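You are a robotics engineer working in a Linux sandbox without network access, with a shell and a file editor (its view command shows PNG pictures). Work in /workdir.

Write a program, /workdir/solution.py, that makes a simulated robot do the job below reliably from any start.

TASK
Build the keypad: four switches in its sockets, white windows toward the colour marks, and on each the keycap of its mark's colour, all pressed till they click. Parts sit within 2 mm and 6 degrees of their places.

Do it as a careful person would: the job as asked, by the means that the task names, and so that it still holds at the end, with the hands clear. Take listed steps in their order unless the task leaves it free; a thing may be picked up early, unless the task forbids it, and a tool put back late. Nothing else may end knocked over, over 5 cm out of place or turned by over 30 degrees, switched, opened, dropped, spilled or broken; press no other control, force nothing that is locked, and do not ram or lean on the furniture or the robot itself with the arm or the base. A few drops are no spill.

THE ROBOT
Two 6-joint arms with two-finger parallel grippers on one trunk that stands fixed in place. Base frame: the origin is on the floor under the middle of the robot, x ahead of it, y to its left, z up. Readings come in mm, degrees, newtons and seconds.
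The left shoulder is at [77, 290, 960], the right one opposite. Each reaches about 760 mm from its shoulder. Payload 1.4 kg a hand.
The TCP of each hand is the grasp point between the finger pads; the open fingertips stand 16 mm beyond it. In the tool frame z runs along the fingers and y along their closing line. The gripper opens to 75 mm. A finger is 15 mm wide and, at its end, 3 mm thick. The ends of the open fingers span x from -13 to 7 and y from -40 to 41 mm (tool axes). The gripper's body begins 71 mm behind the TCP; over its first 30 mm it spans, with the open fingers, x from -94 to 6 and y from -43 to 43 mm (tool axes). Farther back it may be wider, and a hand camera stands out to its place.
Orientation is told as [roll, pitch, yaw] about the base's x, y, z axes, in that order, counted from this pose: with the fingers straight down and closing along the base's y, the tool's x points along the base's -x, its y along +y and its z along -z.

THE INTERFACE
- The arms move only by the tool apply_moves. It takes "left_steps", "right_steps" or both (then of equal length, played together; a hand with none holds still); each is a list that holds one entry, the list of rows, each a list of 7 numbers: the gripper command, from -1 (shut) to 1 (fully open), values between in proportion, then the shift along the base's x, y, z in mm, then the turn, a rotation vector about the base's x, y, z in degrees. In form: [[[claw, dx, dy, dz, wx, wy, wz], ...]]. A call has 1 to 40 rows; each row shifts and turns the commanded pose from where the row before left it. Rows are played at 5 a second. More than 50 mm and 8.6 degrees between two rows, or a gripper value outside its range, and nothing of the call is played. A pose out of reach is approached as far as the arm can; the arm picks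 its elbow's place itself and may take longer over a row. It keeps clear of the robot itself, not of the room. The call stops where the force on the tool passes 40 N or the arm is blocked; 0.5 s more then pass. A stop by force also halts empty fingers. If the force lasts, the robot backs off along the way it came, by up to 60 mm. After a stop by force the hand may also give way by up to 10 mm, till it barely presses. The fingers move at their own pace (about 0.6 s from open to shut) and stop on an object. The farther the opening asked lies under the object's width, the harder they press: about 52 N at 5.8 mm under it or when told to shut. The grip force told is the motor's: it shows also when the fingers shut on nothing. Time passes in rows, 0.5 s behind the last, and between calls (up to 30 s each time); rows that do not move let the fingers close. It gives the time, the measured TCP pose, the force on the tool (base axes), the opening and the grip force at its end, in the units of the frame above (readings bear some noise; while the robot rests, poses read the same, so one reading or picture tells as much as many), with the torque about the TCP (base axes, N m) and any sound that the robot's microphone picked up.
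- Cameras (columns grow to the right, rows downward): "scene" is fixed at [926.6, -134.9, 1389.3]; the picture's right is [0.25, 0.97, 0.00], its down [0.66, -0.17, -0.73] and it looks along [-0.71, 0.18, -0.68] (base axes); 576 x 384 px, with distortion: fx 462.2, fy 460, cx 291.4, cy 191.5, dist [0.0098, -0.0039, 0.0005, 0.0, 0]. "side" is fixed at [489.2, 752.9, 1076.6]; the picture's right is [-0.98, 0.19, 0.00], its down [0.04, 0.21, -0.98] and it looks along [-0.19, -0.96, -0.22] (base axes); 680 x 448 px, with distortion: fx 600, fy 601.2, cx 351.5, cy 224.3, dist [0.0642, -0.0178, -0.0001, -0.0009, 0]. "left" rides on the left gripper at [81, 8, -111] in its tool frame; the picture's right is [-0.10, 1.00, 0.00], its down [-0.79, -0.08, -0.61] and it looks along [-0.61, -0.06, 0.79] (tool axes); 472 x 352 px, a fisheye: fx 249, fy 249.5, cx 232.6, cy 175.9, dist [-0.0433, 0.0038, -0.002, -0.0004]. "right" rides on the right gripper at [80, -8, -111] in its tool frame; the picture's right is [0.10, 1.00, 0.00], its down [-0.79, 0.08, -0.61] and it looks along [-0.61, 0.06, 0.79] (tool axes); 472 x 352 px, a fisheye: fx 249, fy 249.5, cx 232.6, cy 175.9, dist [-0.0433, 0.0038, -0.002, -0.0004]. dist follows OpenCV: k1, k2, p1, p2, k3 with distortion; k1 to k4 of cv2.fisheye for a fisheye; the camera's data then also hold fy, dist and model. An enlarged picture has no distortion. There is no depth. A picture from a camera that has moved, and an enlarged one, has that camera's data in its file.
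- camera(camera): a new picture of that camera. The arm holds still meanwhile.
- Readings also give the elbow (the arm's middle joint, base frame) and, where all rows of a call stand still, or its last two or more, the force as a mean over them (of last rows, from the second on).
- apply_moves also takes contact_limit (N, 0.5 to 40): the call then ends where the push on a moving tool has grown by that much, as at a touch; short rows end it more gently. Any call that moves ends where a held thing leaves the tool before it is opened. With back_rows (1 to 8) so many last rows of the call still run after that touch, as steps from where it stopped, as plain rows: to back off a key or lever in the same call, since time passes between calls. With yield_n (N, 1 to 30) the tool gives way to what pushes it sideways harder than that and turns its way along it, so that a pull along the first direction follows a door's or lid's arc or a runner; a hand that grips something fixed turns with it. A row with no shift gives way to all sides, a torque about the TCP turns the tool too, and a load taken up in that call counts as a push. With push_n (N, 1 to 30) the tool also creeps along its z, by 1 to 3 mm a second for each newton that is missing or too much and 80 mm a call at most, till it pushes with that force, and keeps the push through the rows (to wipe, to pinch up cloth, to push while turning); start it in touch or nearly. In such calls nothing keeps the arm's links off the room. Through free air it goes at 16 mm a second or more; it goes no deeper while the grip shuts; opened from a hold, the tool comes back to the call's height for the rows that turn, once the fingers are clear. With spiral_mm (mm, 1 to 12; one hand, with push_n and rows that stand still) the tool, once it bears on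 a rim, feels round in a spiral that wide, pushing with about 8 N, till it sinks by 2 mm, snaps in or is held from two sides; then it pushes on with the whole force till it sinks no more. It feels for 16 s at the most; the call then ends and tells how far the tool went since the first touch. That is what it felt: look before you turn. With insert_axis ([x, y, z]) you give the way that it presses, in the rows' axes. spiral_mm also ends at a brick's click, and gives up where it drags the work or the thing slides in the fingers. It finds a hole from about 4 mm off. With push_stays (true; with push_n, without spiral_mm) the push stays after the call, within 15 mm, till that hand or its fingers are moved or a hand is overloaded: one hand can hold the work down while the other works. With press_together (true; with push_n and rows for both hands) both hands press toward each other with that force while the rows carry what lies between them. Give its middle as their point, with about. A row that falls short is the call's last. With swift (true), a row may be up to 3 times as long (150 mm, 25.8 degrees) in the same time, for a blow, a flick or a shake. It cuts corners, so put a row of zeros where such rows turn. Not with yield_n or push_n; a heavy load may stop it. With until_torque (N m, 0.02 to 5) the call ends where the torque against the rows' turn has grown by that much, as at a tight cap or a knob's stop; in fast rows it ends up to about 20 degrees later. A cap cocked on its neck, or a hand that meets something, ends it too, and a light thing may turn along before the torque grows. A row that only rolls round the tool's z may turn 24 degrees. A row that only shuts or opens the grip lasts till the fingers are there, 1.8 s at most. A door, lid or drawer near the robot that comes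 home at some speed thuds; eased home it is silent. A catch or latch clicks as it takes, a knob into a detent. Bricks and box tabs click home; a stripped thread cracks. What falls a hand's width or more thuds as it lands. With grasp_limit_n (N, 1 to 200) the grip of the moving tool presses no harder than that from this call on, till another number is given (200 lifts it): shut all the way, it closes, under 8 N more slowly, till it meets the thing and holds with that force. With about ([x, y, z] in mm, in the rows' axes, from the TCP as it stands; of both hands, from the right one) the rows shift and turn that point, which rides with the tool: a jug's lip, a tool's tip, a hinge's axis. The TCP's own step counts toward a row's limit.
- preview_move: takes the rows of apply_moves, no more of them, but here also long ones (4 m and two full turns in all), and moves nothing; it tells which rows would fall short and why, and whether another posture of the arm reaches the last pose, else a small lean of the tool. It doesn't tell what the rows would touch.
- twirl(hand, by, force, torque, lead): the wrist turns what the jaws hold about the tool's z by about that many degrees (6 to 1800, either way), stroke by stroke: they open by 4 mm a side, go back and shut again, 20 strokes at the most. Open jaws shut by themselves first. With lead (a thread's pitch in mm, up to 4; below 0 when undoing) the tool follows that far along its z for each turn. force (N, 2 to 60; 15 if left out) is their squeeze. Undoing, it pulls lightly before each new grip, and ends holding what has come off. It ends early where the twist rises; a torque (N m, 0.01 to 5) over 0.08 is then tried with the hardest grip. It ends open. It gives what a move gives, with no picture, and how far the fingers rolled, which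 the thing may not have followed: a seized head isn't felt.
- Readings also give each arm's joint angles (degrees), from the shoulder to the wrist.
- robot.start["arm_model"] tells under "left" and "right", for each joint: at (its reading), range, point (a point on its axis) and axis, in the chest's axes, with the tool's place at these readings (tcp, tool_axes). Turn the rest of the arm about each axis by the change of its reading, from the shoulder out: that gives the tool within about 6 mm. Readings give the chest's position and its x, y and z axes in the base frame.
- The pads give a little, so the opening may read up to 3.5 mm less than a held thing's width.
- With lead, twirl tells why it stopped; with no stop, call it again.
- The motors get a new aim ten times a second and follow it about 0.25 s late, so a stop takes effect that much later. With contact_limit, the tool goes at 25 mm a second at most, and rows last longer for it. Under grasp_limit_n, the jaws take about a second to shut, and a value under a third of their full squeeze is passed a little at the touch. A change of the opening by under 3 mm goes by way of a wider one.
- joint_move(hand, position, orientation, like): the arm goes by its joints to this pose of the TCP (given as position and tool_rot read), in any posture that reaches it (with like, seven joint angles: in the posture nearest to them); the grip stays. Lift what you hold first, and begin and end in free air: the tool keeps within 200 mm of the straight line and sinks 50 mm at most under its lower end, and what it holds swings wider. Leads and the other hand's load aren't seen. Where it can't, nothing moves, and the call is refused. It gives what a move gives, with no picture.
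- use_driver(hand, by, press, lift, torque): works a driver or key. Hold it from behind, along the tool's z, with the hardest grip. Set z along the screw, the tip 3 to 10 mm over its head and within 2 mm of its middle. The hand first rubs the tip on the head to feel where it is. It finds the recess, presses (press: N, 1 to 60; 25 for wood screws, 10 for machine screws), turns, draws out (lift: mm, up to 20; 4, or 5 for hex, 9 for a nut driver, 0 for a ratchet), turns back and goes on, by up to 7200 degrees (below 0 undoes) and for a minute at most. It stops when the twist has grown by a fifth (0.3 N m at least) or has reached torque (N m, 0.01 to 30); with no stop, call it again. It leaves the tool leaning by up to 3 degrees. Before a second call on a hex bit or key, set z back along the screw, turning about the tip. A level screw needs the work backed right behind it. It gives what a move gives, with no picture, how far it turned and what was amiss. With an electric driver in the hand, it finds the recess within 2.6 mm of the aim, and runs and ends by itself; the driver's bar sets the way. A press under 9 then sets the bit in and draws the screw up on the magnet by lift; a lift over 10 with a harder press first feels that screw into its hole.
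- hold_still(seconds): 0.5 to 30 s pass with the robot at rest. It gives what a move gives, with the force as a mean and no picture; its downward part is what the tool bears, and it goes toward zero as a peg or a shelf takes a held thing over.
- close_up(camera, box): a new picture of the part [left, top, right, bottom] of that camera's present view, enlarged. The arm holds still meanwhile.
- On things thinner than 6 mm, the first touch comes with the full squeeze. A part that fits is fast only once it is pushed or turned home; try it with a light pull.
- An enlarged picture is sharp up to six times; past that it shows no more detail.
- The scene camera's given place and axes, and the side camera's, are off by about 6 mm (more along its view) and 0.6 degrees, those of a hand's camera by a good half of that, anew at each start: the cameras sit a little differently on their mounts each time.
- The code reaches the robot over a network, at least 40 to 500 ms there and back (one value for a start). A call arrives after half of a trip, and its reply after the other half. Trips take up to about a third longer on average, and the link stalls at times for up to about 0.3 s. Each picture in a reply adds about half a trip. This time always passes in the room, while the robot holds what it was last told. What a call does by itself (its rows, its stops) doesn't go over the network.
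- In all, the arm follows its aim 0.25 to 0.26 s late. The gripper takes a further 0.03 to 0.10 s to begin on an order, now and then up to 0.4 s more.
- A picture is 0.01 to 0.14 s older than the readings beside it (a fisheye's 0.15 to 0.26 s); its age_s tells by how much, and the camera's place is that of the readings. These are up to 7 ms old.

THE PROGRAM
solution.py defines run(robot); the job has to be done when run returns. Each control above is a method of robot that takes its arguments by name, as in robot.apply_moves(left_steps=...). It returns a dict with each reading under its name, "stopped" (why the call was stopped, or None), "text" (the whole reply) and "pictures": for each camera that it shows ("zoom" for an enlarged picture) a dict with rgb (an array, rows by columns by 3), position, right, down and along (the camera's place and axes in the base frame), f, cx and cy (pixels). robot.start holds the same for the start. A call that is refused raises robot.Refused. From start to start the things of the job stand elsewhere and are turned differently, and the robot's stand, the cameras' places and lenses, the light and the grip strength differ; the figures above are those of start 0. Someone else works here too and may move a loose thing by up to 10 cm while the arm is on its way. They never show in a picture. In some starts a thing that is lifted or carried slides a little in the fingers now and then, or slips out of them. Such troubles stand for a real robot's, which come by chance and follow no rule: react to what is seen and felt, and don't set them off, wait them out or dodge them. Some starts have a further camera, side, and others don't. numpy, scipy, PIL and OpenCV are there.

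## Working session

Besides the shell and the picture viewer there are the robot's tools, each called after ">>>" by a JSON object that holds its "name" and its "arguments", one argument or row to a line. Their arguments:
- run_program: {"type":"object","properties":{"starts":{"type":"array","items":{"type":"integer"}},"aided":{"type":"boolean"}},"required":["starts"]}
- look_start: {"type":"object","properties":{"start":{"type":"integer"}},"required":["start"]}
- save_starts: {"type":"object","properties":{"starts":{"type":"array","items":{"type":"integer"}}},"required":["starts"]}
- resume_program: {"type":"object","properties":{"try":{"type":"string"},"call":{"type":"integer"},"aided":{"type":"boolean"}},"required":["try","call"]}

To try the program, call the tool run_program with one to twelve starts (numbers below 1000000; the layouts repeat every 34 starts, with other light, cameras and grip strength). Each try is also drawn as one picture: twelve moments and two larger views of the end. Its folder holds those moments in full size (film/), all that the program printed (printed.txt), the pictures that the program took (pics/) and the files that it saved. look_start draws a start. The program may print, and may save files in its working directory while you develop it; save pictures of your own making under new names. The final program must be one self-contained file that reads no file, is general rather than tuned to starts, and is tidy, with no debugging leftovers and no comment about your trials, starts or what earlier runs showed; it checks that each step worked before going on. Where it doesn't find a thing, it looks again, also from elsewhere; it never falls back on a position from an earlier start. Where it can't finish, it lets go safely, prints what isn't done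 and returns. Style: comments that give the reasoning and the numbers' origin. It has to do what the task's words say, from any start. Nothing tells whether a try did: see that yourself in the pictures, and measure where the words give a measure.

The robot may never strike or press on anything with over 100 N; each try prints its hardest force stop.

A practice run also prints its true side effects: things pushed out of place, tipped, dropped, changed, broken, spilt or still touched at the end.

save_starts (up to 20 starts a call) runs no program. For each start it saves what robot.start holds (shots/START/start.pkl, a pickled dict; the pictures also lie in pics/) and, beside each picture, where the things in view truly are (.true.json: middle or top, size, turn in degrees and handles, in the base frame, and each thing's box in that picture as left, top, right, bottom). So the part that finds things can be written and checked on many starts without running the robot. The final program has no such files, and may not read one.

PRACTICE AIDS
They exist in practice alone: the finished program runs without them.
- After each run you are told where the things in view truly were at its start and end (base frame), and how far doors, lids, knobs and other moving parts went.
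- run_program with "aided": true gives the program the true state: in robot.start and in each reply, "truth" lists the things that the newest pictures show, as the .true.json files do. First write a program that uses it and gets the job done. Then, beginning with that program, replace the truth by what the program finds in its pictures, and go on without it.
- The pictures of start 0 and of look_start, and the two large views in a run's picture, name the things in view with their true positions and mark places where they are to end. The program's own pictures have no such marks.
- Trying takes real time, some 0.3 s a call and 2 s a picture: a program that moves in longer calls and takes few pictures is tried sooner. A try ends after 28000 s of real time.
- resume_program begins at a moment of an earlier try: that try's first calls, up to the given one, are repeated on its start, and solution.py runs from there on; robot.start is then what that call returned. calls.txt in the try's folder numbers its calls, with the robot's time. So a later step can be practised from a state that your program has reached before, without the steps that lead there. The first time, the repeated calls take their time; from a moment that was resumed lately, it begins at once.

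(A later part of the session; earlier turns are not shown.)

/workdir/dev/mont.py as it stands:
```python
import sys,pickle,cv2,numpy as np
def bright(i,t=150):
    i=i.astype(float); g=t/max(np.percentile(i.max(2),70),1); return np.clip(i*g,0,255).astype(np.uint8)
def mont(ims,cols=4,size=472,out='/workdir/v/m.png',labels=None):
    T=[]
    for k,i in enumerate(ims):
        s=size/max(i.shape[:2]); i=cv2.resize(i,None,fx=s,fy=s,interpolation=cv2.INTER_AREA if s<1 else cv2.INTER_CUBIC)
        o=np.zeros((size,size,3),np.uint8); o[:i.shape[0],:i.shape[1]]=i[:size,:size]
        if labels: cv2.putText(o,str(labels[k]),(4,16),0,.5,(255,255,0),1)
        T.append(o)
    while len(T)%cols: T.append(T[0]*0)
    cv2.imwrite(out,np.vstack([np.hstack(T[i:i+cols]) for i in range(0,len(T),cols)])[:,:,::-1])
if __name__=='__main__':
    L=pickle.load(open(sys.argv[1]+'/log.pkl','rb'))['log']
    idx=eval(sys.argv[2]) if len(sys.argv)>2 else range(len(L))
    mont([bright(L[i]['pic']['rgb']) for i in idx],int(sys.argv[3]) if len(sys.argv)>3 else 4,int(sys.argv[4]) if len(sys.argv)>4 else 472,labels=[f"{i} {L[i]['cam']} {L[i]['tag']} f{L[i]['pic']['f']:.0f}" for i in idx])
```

```bash
cd /workdir; cat src/6_plan.py
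```

```text
# --------------------------------------------------------------------------------- planning
# The wrists turn by less than a circle and the table's far side is reached only with the
# fingers pitched outward. So not every part can go straight from where it lies to its seat:
# some are put down once, turned, and a switch that lies on its side is righted in steps.

PITCHES = (-26, 46)  # beyond these the gripper's body or the camera comes within 20 mm of the table
ROLL = 30            # at this sideways lean, the lower fingertip is at the table when the hand is round a switch
HOVER = 30           # the fingertips then pass well over the top of any part
SLACK = 10           # how much wider than the part the fingers open
EXTRA_STEP = 6       # the cost of putting a part down on the way, in the units of effort()
TRIES = 4            # places tried for a held part before it goes back to where it was taken from


@dataclass
class Step:
    cost: float
    part: Part
    arm: Arm
    grasp: np.ndarray   # the hand's pose in the part's frame
    target: np.ndarray  # where the part is to go
    seat: np.ndarray    # the same in the case's frame, or None for a place on the table
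    tries: int = 0      # at putting the part down


def pitch_of(poses):
    return np.degrees(np.arctan2(poses[..., 2, 0], poses[..., 2, 2]))


def fingertip(pitch, height, depth):
    """The pitched hand's pose with its lowest edge at that height, and the fingers' last mm of this depth centred."""
    rotation = turn(y=-pitch)
    corners = [(-6, 0, 32), (-6, 0, 1.6), (-4.6, 0, 0), (5, 0, 0), (7.8, 0, 1.6), (36, 0, 32)]  # as in finger_shape
    x, _, z = apply(rotation, np.linspace(corners[:-1], corners[1:], 60).reshape(-1, 3)).T
    end = x[z < z.min() + depth]
    return shift(x=-(end.min() + end.max()) / 2, z=height - z.min()) @ rotation


def grasps_for(part):
    """Grasps on two opposite sides; those far from upright serve only to right a part."""
    kind = part.kind
    upright = [fingertip(pitch, kind.tips, kind.waist - kind.tips) for pitch in range(PITCHES[0] + 1, PITCHES[1], 5)]
    lying = [shift(z=kind.middle) @ turn(y=-pitch) @ shift(z=-2 * (kind is SWITCH))
             for pitch in range(PITCHES[1] + 4, 360 + PITCHES[0], 5) if tilt(part.pose) > 15]
    return np.array([turn(z=side) @ grasp for side in (0, 90, 180, 270) for grasp in upright + lying])


def effort(arm, hands, bench, heights=None, opening=0):
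    """A cost for working at each of these hand poses: for strain, for lean, and for what is in the fingers' way."""
    pitch, roll = pitch_of(hands), np.degrees(np.arcsin(np.clip(hands[..., 2, 1], -1, 1)))
    costs = np.full(pitch.shape, np.inf)
    # A cap on its back must be turned by 75 degrees in one go, so the limits are stretched a little.
    usable = (abs(roll) < ROLL) & (pitch > PITCHES[0] - 5) & (pitch < PITCHES[1] + 5)
    hands, pitch, roll = hands[usable], pitch[usable], roll[usable]
    cost = np.maximum(arm.strain(hands), arm.strain(shift(z=HOVER) @ hands))
    cost += (pitch / np.where(pitch > 0, 30, 15)) ** 2 + (roll / 10) ** 2
    if heights is not None:
        probes = [(x, side * (opening / 2 + y), z) for z in (0, 6, 12, 20) for x in np.linspace(-6, 6 + z, 4)
                  for y in (1, 4.5 + 0.18 * z) for side in (1, -1)]
        body = [(x, y, z) for x, z in ((-103, 138), (-90, 120), (50, 87), (94, 87)) for y in (-20, 0, 20)]
        reachable = np.isfinite(cost)
        points = apply(hands[reachable], probes + body) - [0, 0, bench.calibration.table]
        at_fingers, at_body = np.split(heights[bench.cells(points)] - points[..., 2], [len(probes)], axis=1)
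        # The fingers are steered by sight; camera and body, 150 mm away, need a margin for the hand's lean.
        cost[reachable] += np.clip(at_fingers, 0, 6).sum(1) / 6 + 2 * np.maximum(at_body + 5, 0).max(1)
    costs[usable] = cost
    return costs


def stations(part, bench):
    """Poses in which the part could be put down on the table."""
    kind, up = part.kind, part.pose[2, :3]
    side = 90 * np.round(np.degrees(np.arctan2(up[1], -up[0])) / 90)  # turn(y=tilt) @ turn(z=side) lies as it does
    tilts = [angle for angle in kind.releases if angle < tilt(part.pose) + 10]
    rotations = [kind.resting(0, 0, bench.calibration.table, turn(z=yaw) @ turn(y=angle) @ turn(z=side))
                 for angle in tilts for yaw in range(0, 360, 15 if len(tilts) == 1 else 30)]
    return np.array([shift(*spot) @ rotation for spot in bench.free_spots(part) for rotation in rotations]).reshape(-1, 4, 4)


def resting_place(step, hold, bench):
    """The easiest place to put down a part that is in the hand; failing that, where it was taken from."""
    part, places = step.part, stations(step.part, bench)
    costs = effort(step.arm, places @ inv(hold), bench, bench.heights(part), part.kind.width + SLACK) + tilt(places) / 10
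    return places[costs.argmin()] if np.isfinite(costs).any() and step.tries < TRIES else part.pose @ step.grasp @ hold


def plan(part, keys, arms, bench):
    """The first step of the easiest way for the part into one of these keys, or None."""
    kind, grasps = part.kind, grasps_for(part)
    seats = np.array([shift(x, SOCKET_Y, kind.seat) @ turn(z=angle) for x in keys for angle in range(0, 360, 90 * len(kind.sides))])
    goals = bench.case @ seats
    heights = bench.heights(part)

    def efforts(poses, heights):  # indexed by pose, arm and grasp
        return np.stack([effort(arm, poses[:, None] @ grasps, bench, heights, kind.width + SLACK) for arm in arms], 1)

    # Seating is the finest work, so it counts most. Only across the row is there room for the fingers.
    hands = goals[:, None] @ grasps
    apt = (abs(hands[..., :3, 1] @ bench.case[:3, 1]) > 0.9) & (pitch_of(hands) > PITCHES[0]) & (pitch_of(hands) < PITCHES[1])
    finish = np.where(apt[:, None], 2.5 * efforts(goals, None), np.inf)
    begin = efforts(part.pose[None], heights)[0]
    targets, arrive = goals, finish
    if (begin + finish).min() > EXTRA_STEP:
        between = stations(part, bench)
        touch = efforts(between, heights)
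        targets = np.concatenate([goals, between])
        for _ in range(4 if len(between) else 0):  # each round allows one more put-down
            onward = (touch + arrive.min(0)).min((1, 2))
            arrive = np.concatenate([finish, touch + onward[:, None, None] + EXTRA_STEP])
    costs = begin + arrive
    target, arm, grasp = np.unravel_index(costs.argmin(), costs.shape)
    if np.isfinite(costs.min()):
        return Step(costs.min(), part, arms[arm], grasps[grasp], targets[target], seats[target] if target < len(seats) else None)
    return None
```

```bash
cd /workdir; cat src/7_job.py
```

```text
# -------------------------------------------------------------------------------------- job

def box_round(point, half, height=0):
    return point + np.array(list(product((-half, half), (-half, half), (-height, height))))


class Job:
    # Middles of wide views, each about 340 mm across, that together cover the arms' reach.
    VIEWS = ((430, 150), (280, 170), (590, 170), (430, -90), (280, -90), (590, -90))
    MORE_VIEWS = ((500, 320), (350, 330), (360, 40), (520, 20), (660, 40), (500, -220), (330, -220))
    # Past these, trying on is unlikely to help.
    SETBACKS = 20  # with no part seated between them
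    IMPASSES = 4   # times that no part can be had

    def __init__(self, robot):
        self.troubles = (Setback, robot.Refused)
        self.calibration = Calibration()
        self.sounds = []  # what has been heard of latches since the present part was picked up
        self.left, self.right = self.arms = [Arm(robot, name, self.calibration, self.sounds) for name in ("left", "right")]
        self.bench = Bench(self.calibration)
        self.out = list(self.arms)  # the arms that are not parked
        self.unprepared = list(self.arms)
        self.case_lost, self.checked = True, False
        self.lost_at = None    # where a part was last seen that has gone missing
        self.search_put_off = False
        self.impasses = 0
        self.step = None       # the step under way
        self.hold = None       # its part's pose in the hand's frame, while it is held
        self.standing = False  # whether that part has been let go in its place, but is not yet known to be home

    @property
    def clicked(self):
        return self.sounds[-1:] == ["snap"]

    def use(self, arm):
        for other in self.out:
            if other is not arm:
                other.park()
        self.out = [arm]
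        return arm

    def wanted(self):
        """The kinds of part still to be seated, each with its socket's place along the row."""
        done = [(part.kind, part.pose[0, 3]) for part in self.bench.seated]
        pairs = [(SWITCH, x) for x in KEY_X] + [(CAPS[hue], x) for hue, x in zip(self.bench.marks or HUES, KEY_X)]
        return [pair for pair in pairs if pair not in done]

    # ---- finding things

    def wide_views(self, first=None):
        """Wide pictures of the table, each with its arm; later rounds look from other sides."""
        self.bench.fresh[:] = False
        for swing, middles in ((0, self.VIEWS), (45, self.MORE_VIEWS + self.VIEWS), (-45, self.VIEWS)):
            for x, y in ([] if first is None else [first]) + list(middles):
                target = np.array([x, y, self.calibration.table])
                arm = self.left if y > 30 else self.right
                pose = arm.viewpoint(target, 300, swing)
                if pose is not None:
                    self.use(arm).travel(pose)
                    arm.set_opening(75)
                    yield arm, arm.look(box_round(target, 150))

    def see_case(self, arm, reach, seat=None):
        """Measure the case afresh, where it lies within reach of its known place; a reach of 0 follows it closely."""
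        bench, solids = self.bench, self.bench.keypad()
        if seat is None:
            frame = apply(bench.case, ring(44 + reach / 2, 20 + reach / 2, 0))
        else:  # the key with its neighbours' marks, and what is above it
            frame = np.vstack([np.clip(ring(28, 20, 0, x=seat[0, 3], y=2), -44, 44), [seat[0, 3], SOCKET_Y, 22]])
            frame = np.vstack([apply(bench.case, frame), apply(arm.pose, ring(10, 10, 6))])
        picture = arm.look(frame)
        others = [pair for part in bench.loose if bench.on_case(place(part.pose)) for pair in placed(part.kind.solids, part.pose)]
        if self.hold is not None:
            others += placed(self.step.part.kind.solids, arm.pose @ self.hold)
        if reach:
            start = picture.slide(solids[1:], [bench.case], reach, others)[0][1]
            seen = picture.fit(solids, bench.case, [10, 10, 10, 3, 3, 8], others, start, reaches=(16, 12, 8, 6, 4, 3, 2, 2))
        else:
            seen = picture.fit(solids, bench.case, [2, 2, 1, 0.4, 0.4, 1], others, reaches=(16, 10, 6, 4, 3, 2, 2))
        # Twisted caps and glare on the case spoil its outline; then the marks alone have to bear the fit out.
        marks = [solid for solid in bench.case_solids if solid.colour in HUES]
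        others += placed([solid for solid in solids if solid not in marks], seen.pose)
        self.case_lost = seen.share < 0.63 and picture.fit(marks, seen.pose, [0.05] * 6, others, reaches=(2,)).share < 0.85
        if self.case_lost and not reach:
            return self.see_case(arm, 10, seat)
        if self.case_lost:
            raise Setback("the case is not where it was")
        bench.case = seen.pose
        return picture, seen

    def calibrate(self, arm, seen):
        """Learn from a view of the case. That shifts the hand's believed pose, the case's, and the table's height."""
        relative, table = inv(arm.pose) @ seen.pose, self.calibration.table
        self.calibration.learn(arm, seen)
        self.bench.case = arm.pose @ relative
        for part in self.bench.loose:
            part.pose = shift(z=self.calibration.table - table) @ part.pose

    def find_case(self):
        bench = self.bench
        for arm, picture in self.wide_views(None if bench.marks is None else place(bench.case)[:2]):
            guess = bench.spot_case(picture)
            if guess is None:
                continue
            patches = np.array([apply(guess, ring(3, 2, 0, x=x, y=MARK_Y)) for x in KEY_X])
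            features = colour_features(picture.sample(picture.project(patches)).mean(1))
            marks = [min(HUES, key=lambda hue: mismatch(feature, hue)) for feature in features]
            if len(set(marks)) < 4 or marks != (bench.marks or marks):
                continue
            bench.case, bench.case_solids = guess, case_shape(marks)
            try:
                seen = self.see_case(arm, 8)[1]
            except Setback:
                continue
            self.calibration.loosen_case(100)
            self.calibrate(arm, seen)
            bench.marks = marks
            bench.footholds += list(apply(bench.case, ring(45, 20, 0))[:, :2])
            return
        raise Setback("the case is nowhere to be seen")

    def prepare(self, arm):
        """Get to know an arm: where its camera sits, its colour cast, and how it errs in several postures."""
        tints = []
        for swing in (0, 50, -50):
            pose = arm.viewpoint(place(self.bench.case), 190, swing)
            if pose is not None:
                self.use(arm).travel(pose)
                arm.set_opening(50)
                if arm.mount_share < 0.9:
                    arm.find_fingertips()
                picture, seen = self.see_case(arm, 25)
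                tints.append(picture.tint)
                self.calibrate(arm, seen)
        if not arm.mount_share:
            raise Setback(f"the {arm.name} camera does not make out its fingertips")
        arm.tint = np.median(tints or [arm.tint], axis=0)
        self.unprepared.remove(arm)

    def examine(self, kind, pose):
        """Go and look closely at something that may be a part. Returns its pose, or None."""
        for arm in sorted(self.arms, key=lambda arm: norm(place(pose) - arm.joints.foot)):
            view = arm.viewpoint(place(pose), 190)
            if view is not None:
                self.use(arm).travel(view)
                arm.set_opening(75)
                if self.bench.on_case(place(pose)):
                    self.see_case(arm, 25)
                pose, merit = self.bench.identify(arm.look(box_round(place(pose), 30, 6)), kind, place(pose)[:2], 20)
                return pose if merit > (LIKELY if self.impasses else (LIKELY + SURE) / 2) else None
        return None

    def survey(self):
        """Look over the table till all parts that are still wanted have been found."""
        bench = self.bench
        kinds = [kind for kind, _ in self.wanted()]

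        def missing():
            return [kind for kind in dict.fromkeys(kinds) if kinds.count(kind) > sum(part.kind is kind for part in bench.loose)]

        def new(kind, spot):
            return kind in missing() and not bench.taken(kind, spot)

        def add(kind, pose):
            if new(kind, place(pose)[:2]):
                bench.loose.append(Part(kind, pose))
                bench.footholds.append(place(pose)[:2])

        if not missing() or self.search_put_off:
            return
        doubtful = []
        for count, (arm, picture) in enumerate(self.wide_views(self.lost_at), 1):
            for kind in missing():
                for spot in bench.spot_parts(picture, kind):
                    if new(kind, spot) and norm(spot - place(picture.pose)[:2]) < 350:
                        close = arm.look(box_round(np.r_[spot, self.calibration.table + 8], 22))
                        pose, merit = bench.identify(close, kind, spot, 8)
                        # From afar, an upright cap can pass for one on its back, and a mark for a cap.
                        if merit > SURE and tilt(pose) < 15 and not bench.on_case(place(pose)):
                            add(kind, pose)
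                        elif merit > LIKELY:
                            doubtful.append((merit, kind, pose))
            bench.chart(picture)
            # What is doubtful waits till other views have had their chance to settle it.
            doubtful.sort(key=lambda entry: entry[0])
            while doubtful and count >= 3:
                _, kind, pose = doubtful.pop()
                spot = place(pose)[:2]
                if new(kind, spot) and all(norm(decoy - spot) > 15 for decoy in bench.decoys):
                    pose = self.examine(kind, pose)
                    if pose is None:
                        bench.decoys.append(spot)
                    else:
                        add(kind, pose)
            if not missing():
                return
        bench.decoys.clear()
        self.search_put_off = True  # till the parts that were found are out of the way
        print("Not found:", ", ".join(kind.name for kind in missing()))

    def see_part(self, arm, part, reach, turned=False):
        """Measure a loose part afresh. If it is not there, it is struck from the list."""
        bench, kind = self.bench, part.kind
        picture = arm.look(box_round(place(part.pose), 10 + reach, 6))
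        others = bench.scene(part)
        lean = 0.6 if tilt(part.pose) < 5 else 3
        expected = part.pose if lean > 1 else shift(*place(part.pose)) @ turn(z=heading(part.pose))
        # Where a lying switch has its window often can't be seen, and does not matter till it is upright.
        guesses = [expected @ turn(z=side) for side in (kind.sides if turned and tilt(expected) < 50 else (0,))]
        starts = [picture.slide(kind.solids, guesses, reach, others)[0][1]] + [expected] * (not turned)
        seen = max((picture.fit(kind.solids, shift(*place(expected) - place(start)) @ start,
                                [reach, reach, 1 + reach / 5, lean, lean, 4], others, start) for start in starts),
                   key=lambda fit: fit.share)
        # Between the fingers it is in shadow, but can't have gone far; from higher up more is asked.
        pose = seen.pose
        if seen.share <= (0.45 if reach < 5 else 0.7):
            other, merit = bench.identify(picture, kind, place(part.pose)[:2], reach, part)
            pose = other if merit > LIKELY else seen.pose if seen.share > 0.6 else None
        if pose is not None and not bench.taken(kind, place(pose)[:2], part):
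            part.pose = pose
            return
        bench.loose.remove(part)
        self.lost_at = place(part.pose)[:2]
        bench.decoys.append(self.lost_at)
        raise Setback(f"the {kind.name} is not where it was")

    def see_held(self, picture, others=(), fresh=False):
        """Measure the held part's pose in the hand, and tell whether it was made out."""
        arm, solids = self.step.arm, self.step.part.kind.solids
        expected = arm.pose @ self.hold

        def shifted(guess, slack):
            return picture.fit(solids, guess, [2, 2, 0.5] + [slack] * 3, others, axes=picture.pose)

        # The fingers hide too much of it to tell its distance well, so that is kept unless it has slid.
        seen = picture.fit(solids, expected, [0.7, 0.7, 0.15, 1, 1, 1], others, axes=picture.pose)
        if fresh or seen.share < 0.6 or norm(place(seen.pose) - place(expected)) > 0.8:
            fits = [shifted(seen.pose, 1.5), shifted(picture.slide(solids, [expected], 6, others)[0][1], 1.5)]
            seen = max(fits + [seen] * (not fresh), key=lambda fit: fit.share)
        if seen.share < 0.55:
            swings = [arm.pose @ turn(y=angle) @ self.hold for angle in (-8, 8, -16, 16, -25, 25, -35, 35)]
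            turned = max((shifted(guess, 4) for _, guess in picture.slide(solids, swings, 6, others)[:4]), key=lambda fit: fit.share)
            seen = turned if turned.share > seen.share + 0.1 else seen
        if seen.share > 0.45:
            self.hold = inv(arm.pose) @ seen.pose
        return seen.share > 0.45

    # ---- handling parts

    def close_in(self, arm, kind, locate):
        """Bring the open fingers down round a part and shut them. locate() measures afresh where the hand is to be."""
        arm.stroke(shift(z=14) @ locate())
        miss = gap(arm.pose, locate(4))
        for _ in range(4):
            arm.stroke(nudge(arm.pose, miss * [0.6, 0.6, 1, 0.6, 0.6, 0.6]))
            miss = gap(arm.pose, locate(3))
            if norm(miss[:2]) < 1.8 and abs(miss[2]) < 1.2:
                break
            arm.rise(12)
            miss[2] = 0.6 * miss[2] - 12
        else:
            raise Setback(f"the fingers do not get round the {kind.name}")
        arm.grip()
        if not arm.holds(kind):
            raise Setback(f"the fingers shut to {arm.opening:.1f} mm on the {kind.name}")

    def pick(self):
        arm, part, kind, grasp = self.use(self.step.arm), self.step.part, self.step.part.kind, self.step.grasp

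        def locate(reach=14):
            before = part.pose
            self.see_part(arm, part, reach, turned=reach > 5)
            change = gap(before, part.pose)
            if norm(change[:2]) > 15 or norm(change[3:]) > 12:
                raise Setback(f"the {kind.name} lies otherwise than it did")
            return part.pose @ grasp

        arm.travel(shift(z=HOVER) @ part.pose @ grasp)
        arm.set_opening(kind.width + SLACK)
        self.close_in(arm, kind, locate)
        # The pads have squared the part and brought it midway between them.
        hold = inv(arm.pose) @ part.pose
        hold[1, 3] = 0
        closing = hold[:3, abs(hold[1, :3]).argmax()]
        self.hold = nudge(hold, np.r_[0, 0, 0, np.degrees(np.cross(closing, [0, np.sign(closing[1]), 0]))])
        self.bench.loose.remove(part)
        self.sounds.clear()
        arm.rise(HOVER, rest=2)
        self.see_held(arm.look(box_round(place(arm.pose @ self.hold), 13, 6)), self.bench.scene(), fresh=True)

    def let_go(self, pose):
        """Leave the held part where it stands, at this pose, and lift the fingers clear of it."""
        arm, part = self.step.arm, self.step.part
        arm.set_opening(part.kind.width + SLACK - 3)
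        part.pose, self.hold = pose, None
        self.bench.loose.append(part)
        arm.rise(HOVER, rest=2)

    def put_down(self, target):
        arm, part = self.step.arm, self.step.part
        self.step.tries += 1
        arm.travel(shift(z=HOVER) @ target @ inv(self.hold))
        picture = arm.look(np.vstack([box_round(place(target), 28), box_round(place(arm.pose), 10)]))
        self.see_held(picture)
        picture.fingers += placed(part.kind.solids, arm.pose @ self.hold)
        bare, visible = self.bench.chart(picture)
        near = norm(self.bench.grid - place(target)[:2], axis=-1) < 16
        if (near & visible & ~bare).sum() > 0.25 * near.sum() and self.step.tries <= TRIES:
            self.bench.bare[near], self.bench.clutter[near] = False, True
            raise Setback(f"something lies where the {part.kind.name} was to be put down")
        arm.stroke(shift(z=6) @ target @ inv(self.hold))
        # The table has taken the part when the hand no longer follows its aim; friction alone makes 2 mm of lag.
        lags = [place(arm.pose)[2]]
        while lags[-1] < min(lags) + 3 and len(lags) < 12:
            arm.rise(-2)
            lags.append(place(arm.pose)[2] + 2 * len(lags))
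        arm.rise(2)  # a switch stands on little, and tips if it is let go under load
        self.let_go(shift(*place(arm.pose @ self.hold)[:2] - place(target)[:2]) @ target)
        self.see_part(arm, part, 14)

    def insert(self):
        """Lower the held part into its place and let go of it there."""
        arm, kind, seat, bench = self.step.arm, self.step.part.kind, self.step.seat, self.bench
        rim = kind.rim - kind.seat

        def measure(reach, hemmed_in=False):
            picture, seen = self.see_case(arm, reach, seat)
            if not self.see_held(picture, placed(bench.keypad(), bench.case)) and not hemmed_in:
                raise Setback(f"the {kind.name} is not made out between the fingers")
            miss = gap(arm.pose @ self.hold, bench.case @ seat)
            if reach:
                self.calibrate(arm, seen)
            return miss

        def check_hold():
            # Fingertips that reach over 4 mm below a switch's flange meet the case before it has entered.
            hand = seat @ inv(self.hold)
            if (arm.lowest(hand) < -4 or not PITCHES[0] - 4 < pitch_of(hand) < PITCHES[1] + 4
                    or arm.margin(np.array([bench.case, shift(z=26) @ bench.case]) @ hand).min() < 0.1):
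                raise Setback(f"the {kind.name} has shifted in the fingers too far to be seated")

        def lower(miss, height, gain):
            check_hold()
            step = miss * [gain, gain, 1, 0.7, 0.7, 0.7] + [0, 0, height, 0, 0, 0]
            arm.stroke(nudge(arm.pose @ self.hold, step) @ inv(self.hold))

        check_hold()
        arm.travel(bench.case @ shift(z=26) @ seat @ inv(self.hold))
        miss = measure(12)
        for _ in range(3):  # a large error is put right while still well above
            lower(miss, 17, 1)
            miss = measure(0)
            if norm(miss[:2]) < 2 and norm(miss[3:]) < 2:
                break
            arm.rise(9)
            miss[2] -= 9
        # Each stroke's miss is part chance, so only a share of it is made up in the next. The last
        # look is from 9.5 mm, just clear of the case for a switch's post and of its neighbours for a cap.
        lower(miss, 9.5, 0.6)
        miss = measure(0, hemmed_in=True)
        along = arm.pose[:3, 0] * [1, 1, 0]  # the camera judges distance least well, so later tries probe along it
        for probe in (0, 0, 0, 1, -1.5, 2, -2):
            lower(miss * [0.5, 0.5, 1, 1, 1, 1] + np.r_[probe * along, 0, 0, 0], -1, 1)
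            if self.clicked:
                break
            miss = measure(0, hemmed_in=True)
            entered = -miss[2] < rim - 1.3 and norm(miss[:2]) < 2.5
            grounded = arm.lowest(inv(bench.case) @ arm.pose) < 2.2 and norm(miss[:2]) < 1  # it will drop in
            if entered or grounded:
                break
            arm.rise(11 - miss[2])
            miss[2] -= 10
        else:
            raise Setback(f"the {kind.name} does not go in")
        arm.rise(2)  # let go under load, a cap is flicked round on its stem
        self.standing = True
        self.let_go(bench.case @ seat)

    def over_key(self, hands, costs=0):
        """Of these hand poses, given in the case's frame, go over the one that is easiest for either arm."""
        poses = self.bench.case @ hands
        costs = np.array([costs + effort(arm, poses, self.bench) + 3 * (arm not in self.out)
                          + np.array([norm(gap(arm.pose, pose)[3:]) for pose in poses]) / 60 for arm in self.arms])
        if not np.isfinite(costs.min()):
            raise Setback("neither arm reaches the key")
        arm, hand = np.unravel_index(costs.argmin(), costs.shape)
        self.use(self.arms[arm]).travel(shift(z=HOVER - 8) @ poses[hand])
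        return self.arms[arm], hands[hand]

    def straighten(self, kind, seat):
        """Turn a cap straight on its stem, by shutting the fingers on it square with the case."""
        grasps = seat @ grasps_for(Part(kind, seat))
        arm, hand = self.over_key(grasps[abs(grasps[:, 1, 1]) > 0.9])

        def locate(reach=10):
            self.see_case(arm, reach if reach > 5 else 0, seat)
            return self.bench.case @ hand

        arm.set_opening(kind.width + SLACK)
        self.close_in(arm, kind, locate)
        arm.set_opening(kind.width + SLACK - 3)
        arm.rise(HOVER)
        self.sounds.append("pop")  # heard or not, that may have loosened it or a neighbour

    def inspect(self, part, seat, latched):
        """Bring a hand over a part in its seat, and see that it stands there and is straight.

        Returns the arm, the pose in which it can press the part, and how high that stands.
        """
        bench, kind = self.bench, part.kind
        hands = np.array([shift(*place(seat)) @ turn(z=yaw) @ fingertip(pitch, kind.points[:, 2].max(), 1)
                          for yaw in range(0, 360, 15) for pitch in range(0, PITCHES[1], 5)])
        for last in (False, False, True):
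            # The wrist is so soft that the hand pushes along the line from it to the fingertips. That is
            # plumb at 12 degrees of pitch; at 40 the case or the fingers slide away.
            arm, hand = self.over_key(hands, ((pitch_of(hands) - 12) / 10) ** 2)
            arm.set_opening(45)
            picture, _ = self.see_case(arm, 10, seat)
            home, others = bench.case @ seat, bench.scene(part)
            seen = picture.fit(kind.solids, shift(z=0.5) @ home, [0.7, 0.7, 2, 2, 2, 3], others, reaches=(12, 8, 6, 4, 3, 2, 2))
            error = gap(home, seen.pose)
            if seen.share > 0.55:
                there = norm(error[:2]) < 2 and norm(error[3:5]) < 7 and error[2] < kind.rim - kind.seat - 0.8
            else:  # a latched part must not be pulled at for a poor picture: the keypad would come up with it
                there = latched and picture.slide(kind.solids, [home], 1, others)[0][0] > 0
            if not there:
                (bench.seated if part in bench.seated else bench.loose).remove(part)
                bench.loose.append(Part(kind, seen.pose))
                self.standing = False
                self.see_part(arm, bench.loose[-1], 14)
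                raise Setback(f"the {kind.name} is not in its place")
            if kind is SWITCH or seen.share < 0.55 or abs(error[5]) < 3.5 or last:  # the task allows 6 degrees
                return arm, hand, error[2]
            self.straighten(kind, seat)

    def push(self, arm, hand, newtons, till_click):
        """Press down with the shut fingertips, and come up again."""
        arm.set_opening(0)
        arm.stroke(self.bench.case @ shift(z=4) @ hand)
        start, idle, sunk, step = place(arm.pose), arm.force[2], 0, 3
        while (arm.force[2] - idle < newtons and sunk < 8 + 1.3 * newtons and not (till_click and self.clicked)
               and norm((place(arm.pose) - start)[:2]) < 3.5):  # fingers that skate would slip off the part
            before = arm.force[2]
            arm.rise(-step, stride=3)
            sunk += step
            if arm.force[2] - before > 6:  # a stiff posture: keep short of the 40 N at which the arm stops
                step = 1
        arm.rise(sunk + HOVER - 12)
        self.calibration.loosen_case(1)

    def press(self):
        """Press the part that has been let go in its place till it clicks."""
        part, seat = self.step.part, self.step.seat
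        arm, hand, height = self.inspect(part, seat, "snap" in self.sounds)
        for newtons in (22, 28, 32):  # a latch takes under 10 N, the joints' friction up to 15 N more
            if not self.clicked:
                self.push(arm, hand, newtons, till_click=True)
            if not self.clicked:
                arm, hand, height = self.inspect(part, seat, "snap" in self.sounds)
        self.standing = False
        # Unlatched, a part stands 1.3 mm high; so one that a firm press has left flush is home, heard or not.
        if not self.clicked and height > 0.6:
            raise Setback(f"the {part.kind.name} does not latch")
        self.bench.loose.remove(part)
        self.bench.seated.append(Part(part.kind, seat))

    def clear_hands(self):
        """After a setback: put down what is held, but never lift a part that has latched."""
        if self.hold is None:
            for arm in self.out:
                if 2 < arm.opening and arm.claw < -0.9:
                    arm.set_opening(arm.opening + SLACK)
            return
        arm, part = self.step.arm, self.step.part
        arm.set_opening(0)
        over_seat = self.step.seat is not None and self.bench.on_case(place(arm.pose))
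        if over_seat and ("snap" in self.sounds or not arm.holds(part.kind)):  # latched, or it may have dropped in
            self.standing = True
            self.let_go(self.bench.case @ self.step.seat)
        elif arm.holds(part.kind):
            self.put_down(resting_place(self.step, self.hold, self.bench))
        else:
            self.hold, self.lost_at = None, place(arm.pose)[:2]

    # ---- the whole job

    def next_step(self):
        """The easiest step for any part whose turn it is: all switches come before the caps."""
        wanted = self.wanted()
        wanted = [pair for pair in wanted if pair[0] is SWITCH] or wanted
        steps = [plan(part, [x for kind, x in wanted if kind is part.kind], self.arms, self.bench)
                 for part in self.bench.loose if any(kind is part.kind for kind, _ in wanted)]
        steps = [step for step in steps if step]
        if not steps:
            self.bench.loose.clear()  # so that they are looked for anew
            self.search_put_off = False
            self.impasses += 1
            raise Setback("no part that is wanted lies within reach")
        return min(steps, key=lambda step: step.cost)

    def check(self):
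        """Seating a cap can twist its neighbour off the latch, and that one stays down.

        So each key is looked at and pressed once more, till a round passes in which no latch is heard.
        """
        caps = sorted((part for part in self.bench.seated if part.kind is not SWITCH), key=lambda cap: cap.pose[0, 3])
        for _ in range(4):
            self.sounds.clear()
            for cap in caps:
                arm, hand, _ = self.inspect(cap, cap.pose, True)
                self.push(arm, hand, 25, till_click=False)
            if not self.sounds:
                self.checked = True
                return

    def build(self):
        if self.case_lost:
            self.find_case()
        for arm in sorted(self.unprepared, key=lambda arm: arm not in self.out):
            self.prepare(arm)
        if self.standing:
            self.press()
        while self.wanted():
            self.survey()
            self.step = self.next_step()
            self.pick()
            if self.step.seat is None:
                self.put_down(self.step.target)
            else:
                self.insert()
                self.press()
        self.check()

    def attempt(self, *actions):
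        try:
            for action in actions:
                action()
            return True
        except self.troubles as trouble:
            print("Setback:", trouble)
            for arm in self.out:
                arm.mishaps.append((arm.pose, 1))
            return False

    def work(self):
        setbacks, best = 0, 0
        while setbacks < self.SETBACKS and self.impasses < self.IMPASSES and not self.attempt(self.clear_hands, self.build):
            setbacks = 1 + setbacks * (len(self.bench.seated) <= best)
            best = max(best, len(self.bench.seated))
        any(self.attempt(self.clear_hands) for _ in range(4))
        for arm in self.out:
            self.attempt(arm.park)
        if self.wanted():
            print("Not seated:", ", ".join(kind.name for kind, _ in self.wanted()))
        elif not self.checked:
            print("All parts are in place, but not all keycaps are known to be latched and straight.")
        else:
            print("All four switches and keycaps are home.")


def run(robot):
    Job(robot).work()
```

```bash
cd /workdir/dev; cat tp2.py; echo ------; cat ps.py; echo ------; cat trace.py; echo -----; cat rec.py; echo ----; cat build.py; echo ----; cat ed.py; echo; cat drop.py
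```

```text
from lib import *
import collections
def setup(s):
    S=start(s); cal=Calibration(); cal.state[:42]=0
    arms=[Arm.__new__(Arm),Arm.__new__(Arm)]
    for a,n in zip(arms,('left','right')): a.__init__(type('R',(),{'start':S}),n,cal,[])
    b=Bench(cal); b.bare[:]=True; b.marks=list(HUES); b.case_solids=case_shape(HUES); sw=[]
    for t in lay[s]:
        if 'yaw' not in t: continue
        M=shift(*t['centre'][:2],750)@turn(z=t['yaw']+180)
        if t['name']=='keypad case': b.case=shift(z=18)@M; b.footholds+=list(apply(b.case,ring(45,20,0))[:,:2])
        elif t['name']=='key switch': sw.append(place(M)[:2]); b.footholds.append(place(M)[:2])
        elif 'keycap' in t['name']: b.loose.append(Part(KINDS[t['name']],M)); b.footholds.append(place(M)[:2])
        else:
            l=(b.grid-place(M)[:2])@M[:2,:2]; m=(abs(l)<np.array(t['size'][:2])/2).all(-1); b.bare[m]=False; b.clutter[m]=True
    return arms,b,sw
def one(s):
    g=np.random.default_rng(s); arms,b,sw=setup(s); out=[]; caps=list(b.loose); F=list(b.footholds)
    for q in sw*2:
        b.loose=list(caps); H=b.heights(None)
        while 1:
            a=g.uniform(0,6.283); xy=q+g.uniform(40,100)*np.array([np.cos(a),np.sin(a)])
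            if not H[norm(b.grid-xy,axis=-1)<18].any() and xy[0]>215: break
        t=g.choice([31,77,103,142],p=[.25,.3,.3,.15]); yaw=g.uniform(0,360)
        p=Part(SWITCH,SWITCH.resting(*xy,750,turn(z=yaw)@turn(y=t)@turn(z=90*g.integers(4)))); b.loose.append(p); b.footholds=F+[xy]
        x=g.choice(KEY_X); b.seated=[Part(SWITCH,shift(k,SOCKET_Y,0)) for k in KEY_X if k!=x]; o=[]; first=p.pose
        for _ in range(7):
            st=plan(p,[x],arms,b)
            if st is None: o.append('FAIL'); break
            h=p.pose@st.grasp
            o.append('%s%.0f/%.0f>t%.0f(%.0f)'%(st.arm.name[0],pitch_of(h),np.degrees(np.arcsin(h[2,1])),tilt(st.target),st.cost))
            if st.seat is not None: break
            p.pose=st.target
        else: o.append('FAIL')
        reach=min(norm(xy-a.joints.foot[:2]) for a in arms)
        out.append((s,xy,t,yaw,reach,o,first))
    return out
if __name__=='__main__':
    from multiprocessing import Pool
    with Pool(2) as P: O=sum(P.map(one,range(34)),[])
    pickle.dump(O,open('tp2.pkl','wb'))
    F=[o for o in O if o[5][-1]=='FAIL']; print(len(O),'fail',len(F),collections.Counter(len(o[5]) for o in O if o[5][-1]!='FAIL'))
    for o in F[:int(sys.argv[1])]: print(o[0],o[1].round(),o[2],'yaw %.0f reach %.0f'%(o[3],o[4]),*o[5])
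------
from lib import *
def sim(s,verbose=False):
    S=start(s); cal=Calibration(); cal.state[:42]=0
    j=Job.__new__(Job); j.calibration=cal; j.impasses=0; j.arms=[Arm.__new__(Arm),Arm.__new__(Arm)]
    for a,n in zip(j.arms,('left','right')): a.__init__(type('R',(),{'start':S}),n,cal,[])
    b=j.bench=Bench(cal); b.bare[:]=True; b.marks=list(HUES); b.case_solids=case_shape(HUES)
    for t in lay[s]:
        if 'yaw' not in t: continue
        M=shift(*t['centre'][:2],750)@turn(z=t['yaw']+180)
        if t['name']=='keypad case': b.case=shift(z=18)@M; b.footholds+=list(apply(b.case,ring(45,20,0))[:,:2])
        elif t['name']=='key switch': b.loose.append(Part(SWITCH,shift(z=8.2)@M)); b.footholds.append(place(M)[:2])
        elif 'keycap' in t['name']: b.loose.append(Part(KINDS[t['name']],M)); b.footholds.append(place(M)[:2])
        else:
            l=(b.grid-place(M)[:2])@M[:2,:2]; m=(abs(l)<np.array(t['size'][:2])/2).all(-1); b.bare[m]=False; b.clutter[m]=True
    o=[]
    while j.wanted() and len(o)<25:
        try: st=j.next_step()
        except Setback: o.append('FAIL'); break
        b.loose.remove(st.part); H=st.target@st.grasp; m=min(st.arm.joints.margin(H),st.arm.joints.margin(shift(z=HOVER)@H))
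        if st.seat is None: b.loose.append(Part(st.part.kind,st.target)); o.append('t')
        else: b.seated.append(Part(st.part.kind,st.seat)); o.append('%s%.0f/%.0f'%(st.arm.name[0],pitch_of(H),m))
    return o
if __name__=='__main__':
    from multiprocessing import Pool
    with Pool(2) as P:
        for s,o in enumerate(P.map(sim,range(34))): print(s,' '.join(o))
------
def _wrap(cls,name,after=None,before=None):
    f=getattr(cls,name)
    def g(self,*a,**k):
        if before: before(self,*a,**k)
        r=f(self,*a,**k)
        if after: after(r,self,*a,**k)
        return r
    setattr(cls,name,g)
def _v(x): return ' '.join('%.1f'%v for v in x)
def _p(M): return '(%.0f %.0f %.1f h%.0f t%.0f)'%(*place(M),heading(M),tilt(M))
_fits=[]; _J=[None]; _pics=[]
_wrap(Job,'__init__',lambda r,j,robot:_J.__setitem__(0,j))
def _fit(r,p,solids,expected,slack,others=(),*a,**k): _fits.append((p,solids,r,others)); del _fits[:-30]
_wrap(Picture,'fit',_fit)
def _lk(r,a,points):
    j=_J[0]; b=j.bench
    _pics.append(dict(n=_N[0],arm=a.name,pose=a.pose,mount=a.mount,opening=a.opening,tint=a.tint,hold=j.hold,case=b.case,table=j.calibration.table,
      part=j.step and (j.step.part.kind.name,j.step.part.pose),seat=j.step and j.step.seat,seated=[(p.kind.name,p.pose) for p in b.seated],loose=[(p.kind.name,p.pose) for p in b.loose]))
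_wrap(Arm,'look',_lk)
def _best(tag,n=1,pose=None):
    F=[f for f in _fits if f[0] is _fits[-1][0]] if _fits else []
    if pose is not None: F=[f for f in F if np.allclose(f[2].pose,pose,atol=1e-4)] or F
    if not F: return -1
    p,so,r,oth=F[-1]
    overlay(p,[(so,r.pose)],tag,oth)
    return r.share
_c=[None]; _m={}
_wrap(Arm,'find_fingertips',lambda r,a:dbg('fingertips',a.name,'%.2f'%max(f[2].share for f in _fits[-4:]),_v(gap(_m[a.name],a.mount))),lambda a:_m.setdefault(a.name,a.mount))
_wrap(Bench,'spot_case',lambda r,b,p:dbg('spot_case',r is not None and _p(r)))
def _idb(*a,**k): _fits.clear()
_wrap(Bench,'identify',lambda r,b,p,kind,spot,*a:dbg('identify',kind.name,_v(spot),r[0] is not None and _p(r[0]),'%.2f'%_best('id',pose=r[0]),'merit %.2f'%r[1]),_idb)
def _scb(j,arm,reach,key=None): _c[0]=j.bench.case
def _sc(r,j,arm,reach,key=None):
    s=_best('case')
    if reach or s<.75: dbg('case',arm.name,'%.2f'%s,_v(gap(_c[0],j.bench.case)))
_wrap(Job,'see_case',_sc,_scb)
def _spb(j,arm,part,reach,**k): _c[0]=part.pose
_wrap(Job,'see_part',lambda r,j,arm,part,reach,**k:dbg(' part','%.2f'%_best('part',pose=part.pose),_v(gap(_c[0],part.pose)),'| miss',_v(gap(arm.pose,part.pose@j.step.grasp)[:3])),_spb)
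def _shb(j,p,o=(),**k): _c[0]=j.hold
def _sh(r,j,p,o=(),**k):
    s=j.step; r=s.arm.pose@j.hold; e=gap(s.target if s.seat is None else j.bench.case@s.seat,r); R=j.bench.case[:3,:3]
    dbg(' held','%.2f'%_best('held',pose=r),_v(gap(_c[0],j.hold)),'| at',_v(np.r_[e[:3]@R,e[3:]@R]) if norm(e[:2])<15 else '','F%.0f'%s.arm.force[2])
_wrap(Job,'see_held',_sh,_shb)
def _ns(r,j):
    H=r.part.pose@r.grasp; H2=r.target@r.grasp
    dbg('STEP',r.part.kind.name,_p(r.part.pose),r.arm.name,'pitch %.0f>%.0f'%(pitch_of(H),pitch_of(H2)),'table' if r.seat is None else 'key%.0f'%(r.seat[0,3]/19.05+1.5),_p(r.target),'cost %.1f'%r.cost,'t%.0f'%r.arm.reply['clock'])
_wrap(Job,'next_step',_ns)
_wrap(Arm,'set_opening',lambda r,a,mm:mm==0 and a.opening>3 and dbg(' grip',a.opening))
def _seat(tag):
    j=_J[0]; F=[f for f in _fits if f[0] is _fits[-1][0]]; part,seat=_I[0]; R=j.bench.case[:3,:3]; e=gap(j.bench.case@seat,F[-1][2].pose)
    dbg(' seat',part.kind.name,tag,'%.2f'%_best('seat'),_v(np.r_[e[:3]@R,e[3:]@R]),j.out[0].name,'p%.0f'%pitch_of(j.out[0].pose))
_I=[None]
_wrap(Job,'inspect',lambda r,j,part,seat,latched:_seat('clicked' if latched else 'open'),lambda j,part,seat,latched:_I.__setitem__(0,(part,seat)))
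_wrap(Job,'straighten',None,lambda j,*a:(_seat('twisted'),dbg('STRAIGHTEN')))
_wrap(Job,'check',None,lambda j:dbg('CHECK'))
_wrap(Job,'examine',lambda r,j,kind,pose:dbg('EXAMINE',kind.name,_p(pose),r is not None and _p(r)))
_T=[]
_wrap(Job,'push',lambda r,j,arm,hand,n,**k:dbg(' push F%.0f'%max(f for f,p in _T),'drift %.1f'%max(norm((p-_T[1][1])[:2]) for f,p in _T[1:-1]),'steps',len(_T)-3),lambda *a,**k:_T.clear())
_wrap(Arm,'take',lambda r,a,reply:_T.append((a.force[2],place(a.reading))))
def _prs(r,j): dbg('SEATED',j.step.part.kind.name,'Fmax %.0f'%_F[0]); _F[0]=0
_wrap(Job,'press',_prs)
_F=[0]
def _tk(r,a,reply): _F[0]=max(_F[0],a.force[2])
_wrap(Arm,'take',_tk)
def _sb(s,m): Exception.__init__(s,m); dbg('SETBACK',m,'%.2f'%_best('fail'))
Setback.__init__=_sb
_run=run
def run(robot):
    r=Rec(robot); t0=time.time()
    try: _run(r)
    except Exception: dbg(traceback.format_exc()); print('CRASH')
    finally:
        r.save(); pickle.dump(_pics,open('looks.pkl','wb')); dbg('END',[k.name for k,_ in _J[0].wanted()],'cpu %.0f real %.0f'%(time.process_time(),time.time()-t0))
-----
# ---- development wrapper (never part of the final program)
import pickle, time, traceback
np.set_printoptions(precision=2,suppress=True,linewidth=170)
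_dbg=open('dbg.txt','w'); _N=[0]
def dbg(*a): print('[%d]'%_N[0],*a,file=_dbg,flush=True)
def _strip(r):
    r=dict(r); r['pictures']={k:{a:b for a,b in p.items() if a!='rgb'} for k,p in (r.get('pictures') or {}).items()}; return r
class Rec:
    def __init__(s,robot): s._r=robot; s.start=robot.start; s.Refused=robot.Refused; s.calls=[]
    def __getattr__(s,n):
        def call(**k):
            r=getattr(s._r,n)(**k); _N[0]+=1; s.calls.append((n,k,_strip(r)))
            if r.get('stopped'): dbg('STOP',r['stopped'])
            if r.get('heard'): dbg('HEARD',r['heard'])
            return r
        return call
    def save(s): pickle.dump(dict(start=s.start,calls=s.calls),open('rec.pkl','wb'))
def overlay(p,items,tag='',others=()):
    im=np.clip(p.image*[170,125,110],0,255).astype(np.uint8)
    for i,(solids,pose) in enumerate(items):
        oth=[q for j,(a,b) in enumerate(items) if j!=i for q in placed(a,b)]+list(others)
        P,N,F=p.outline(solids,pose,oth)
        if not len(P): continue
        uv=p.project(P); off,w=p.edges(uv,N,F,2)
        for u,r,ww in zip(uv,off,w): cv2.circle(im,tuple(np.round(u).astype(int)),0,(0,255,255) if abs(r)<1.2 and ww>.15 else (255,0,255),-1)
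    cv2.imwrite('o%03d_%s.jpg'%(_N[0],tag),im[:,:,::-1],[1,92])
----
"""build.py [extra files]: concatenates src modules (+ extras) into solution.py"""
import sys,glob,os
src=sorted(glob.glob('/workdir/src/[0-9]*.py'))
t=''.join(open(f).read() for f in src)+''.join('\n'+open('/workdir/dev/'+f).read() for f in sys.argv[1:])
compile(t,'solution.py','exec'); open('/workdir/solution.py','w').write(t.rstrip('\n')+'\n')
print(len(t.splitlines()),'lines')
----
def sub(f,*pairs):
    f=f if '/' in f else '/workdir/src/'+f
    t=open(f).read()
    for a,b in zip(pairs[::2],pairs[1::2]):
        assert t.count(a)==1,(f,a,t.count(a)); t=t.replace(a,b)
    open(f,'w').write(t)
def between(f,a,b,new):
    f=f if '/' in f else '/workdir/src/'+f
    t=open(f).read(); i=t.index(a); j=t.index(b,i) if b else len(t); open(f,'w').write(t[:i]+new+t[j:])

# ---- practice only: lets some parts fall on the way, to exercise the recovery
_rng=[None]; _left={'switch':2,'cap':3}
_ins=Job.insert
def _insert(j):
    s=j.step; key='switch' if s.part.kind is SWITCH else 'cap'
    if _rng[0] is None: _rng[0]=np.random.default_rng(int(abs(j.bench.case[0,3])*1000))
    g=_rng[0]
    if _left[key] and g.random()<0.7:
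        _left[key]-=1; f=g.choice([0.3,0.6,1.0]); arm=s.arm
        goal=j.bench.case@shift(z=26)@s.seat@inv(j.hold); now=shift(z=22)@arm.pose
        A=arm.joints.angles(np.array([now,goal])); mid=arm.joints.chain(A[0]+(A[1]-A[0])*f)[2]; mid[:3,3]=place(now)+(place(goal)-place(now))*f
        if key=='cap' and f<1:
            t=shift(z=25)@mid@turn(y=-min(40,62-pitch_of(mid)))
            if arm.margin(t)>3: mid=t
        if arm.margin(mid)>1:
            arm.travel(mid); arm.set_opening(s.part.kind.width+1.5); arm.play([],rest=5)
            dbg('DROP',s.part.kind.name,f,_p(arm.pose@j.hold),[(t['centre'],t.get('tilt',0)) for t in arm.robot.camera(camera='scene')['truth'] if t['name'].endswith(s.part.kind.name)])
            raise Setback('practice drop')
    _ins(j)
Job.insert=_insert
```

```bash
cd /workdir/dev; cat lib.py; echo -----; cat sm.py; echo ----; cat t.py; ls /workdir/runs | tail -5; ls /workdir/runs/031
```

```text
import glob,pickle,sys
for _f in sorted(glob.glob('/workdir/src/[0-9]*.py')): exec(compile(open(_f).read(),_f,'exec'))
np.set_printoptions(precision=2,suppress=True,linewidth=170)
from mont import mont,bright
lay=pickle.load(open('/workdir/dev/lay.pkl','rb'))
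def start(s): return pickle.load(open(f'/workdir/shots/{s}/start.pkl','rb'))
def draw(p,items,k=1.,others=()):
    im=np.clip(p.image*[170,125,110],0,255).astype(np.uint8); im=cv2.resize(im,None,fx=k,fy=k,interpolation=cv2.INTER_CUBIC)
    for i,(solids,pose) in enumerate(items):
        oth=[q for j,(a,b) in enumerate(items) if j!=i for q in placed(a,b)]+list(others)
        P,N,F=p.outline(solids,pose,oth)
        if not len(P): continue
        uv=p.project(P); off,w=p.edges(uv,N,F,2)
        for u,r,ww in zip(uv,off,w): cv2.circle(im,tuple(np.round((u+.5)*k-.5).astype(int)),int(k>1.5),(0,255,255) if abs(r)<1.2 and ww>.15 else (255,0,255),-1)
    return im
import json,os,time
KINDS={k.name:k for k in [SWITCH]+list(CAPS.values())}
class Look:
    def __init__(s,d,f,truth): s.__dict__.update(d); s.f=f; s.truth=truth
    @property
    def pic(s):
        d=json.load(open(s.f[:-4]+'.json')); d['rgb']=cv2.imread(s.f)[:,:,::-1]
        return Picture(d,s.pose@s.mount,placed(finger_shape(s.opening),s.pose),s.tint)
    def bench(s):
        c=Calibration(); c.state[-2]=s.table+18; b=Bench(c); b.case=s.case; b.marks=list(HUES); b.case_solids=case_shape(HUES)
        b.seated=[Part(KINDS[n],p) for n,p in s.seated]; b.loose=[Part(KINDS[n],p) for n,p in s.loose]; return b
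    def true(s,name,at):
        c=[t for t in s.truth or [] if t['name'].endswith(name) and 'centre' in t]
        return min(c,key=lambda t:norm(np.array(t['centre'])-at[:3])) if c else None
def looks(run):
    run=glob.glob('/workdir/runs/%s'%run)[0]; L=pickle.load(open(run+'/looks.pkl','rb')); R=pickle.load(open(run+'/rec.pkl','rb'))['calls']
    F=sorted(glob.glob(run+'/pics/*zoom.png'),key=lambda f:int(os.path.basename(f).split('_')[0])); F=F[len(F)-len(L):]
    return {l['n']:Look(l,f,R[l['n']-1][2].get('truth')) for l,f in zip(L,F)}
def fv(x): return ' '.join('%.1f'%v for v in x)
-----
"""sm.py run: summary of traced runs"""
import sys,glob,re,pickle,numpy as np
for d in sorted(glob.glob('/workdir/runs/%s*'%sys.argv[1]),key=lambda d:(d.split('/')[-1][:3],int(d.split('start')[-1]))):
    T=open(d+'/dbg.txt').read().splitlines(); s=''; 
    for l in T:
        if ' STEP ' in l: s+=' '+l.split()[2][0].upper()+('t' if ' table ' in l else '')+('r' if ' right ' in l else ''); n=0
        elif ' held ' in l and re.search(r'at \S+ \S+ (\S+)',l) and l.split('| at ')[1].count(' ')>3 and s and 't' not in s.split()[-1]:
            z=float(l.split('| at ')[1].split()[2])
            if z<(6 if s.split()[-1][0]=='S' else 4.8) : s+='.'
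        elif 'SETBACK' in l: s+='!'
        elif 'SEATED' in l: s+='+'
    print(d.split('/')[-1],s,'|',T[-1].split('END')[-1],'ids %d'%sum('identify' in l for l in T))
    G={}
    for l in T:
        if re.search('SETBACK|STOP|Traceback|Error',l) or 'HEARD' in l and 'snap' not in l:
            n,m=l.split('] ',1); m=re.sub(r' -?[\d.]+$','',m).replace('SETBACK ','').replace('the ','')[:90]; G.setdefault(m,[]).append(n[1:])
    for m,n in G.items(): print('     ',m,','.join(n[:8]),'x%d'%len(n) if len(n)>8 else '')
----
from lib import *
import re
D=[];T=[]
for d in sorted(glob.glob('/workdir/runs/029*')+glob.glob('/workdir/runs/03*')):
    s=int(d.split('start')[1]); txt=open(d+'/dbg.txt').read().splitlines()
    steps=[(m[1],float(m[2]),float(m[3])) for l in txt for m in [re.search(r'STEP (switch|\w+ keycap) \((\S+) (\S+)',l)] if m]
    steps+=[(t['name'].replace('key switch','switch'),*t['centre'][:2]) for t in lay[s%34] if 'centre' in t]
    if s==215: steps.append(('switch',625,-163))
    if s==201: steps.append(('switch',482,159))
    for i,l in enumerate(txt):
        m=re.search(r'identify (switch|\w+ keycap) \S+ \S+ \((\S+) (\S+) (\S+) h\S+ t(\d+)\) (\S+) merit (\S+)',l)
        if m:
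            xy=np.array([float(m[2]),float(m[3])]); real=any(k==m[1] and norm(xy-[x,y])<35 for k,x,y in steps); ex='EXAMINE' in txt[min(i+1,len(txt)-1)]
            (T if real else D).append((float(m[7]),float(m[6]),ex,os.path.basename(d),l[:90]))
D.sort(reverse=True); T.sort()
print(len(D),len(T)); [print('decoy',*x[2:]) for x in D[:14]]; [print('true examined',*x[3:]) for x in T if x[2]][:0]
print(np.percentile([x[0] for x in T],[1,5,10,25,50]))
031_start217
031_start218
031_start219
031_start220
031_start221ls: cannot access '/workdir/runs/031': No such file or directory
```

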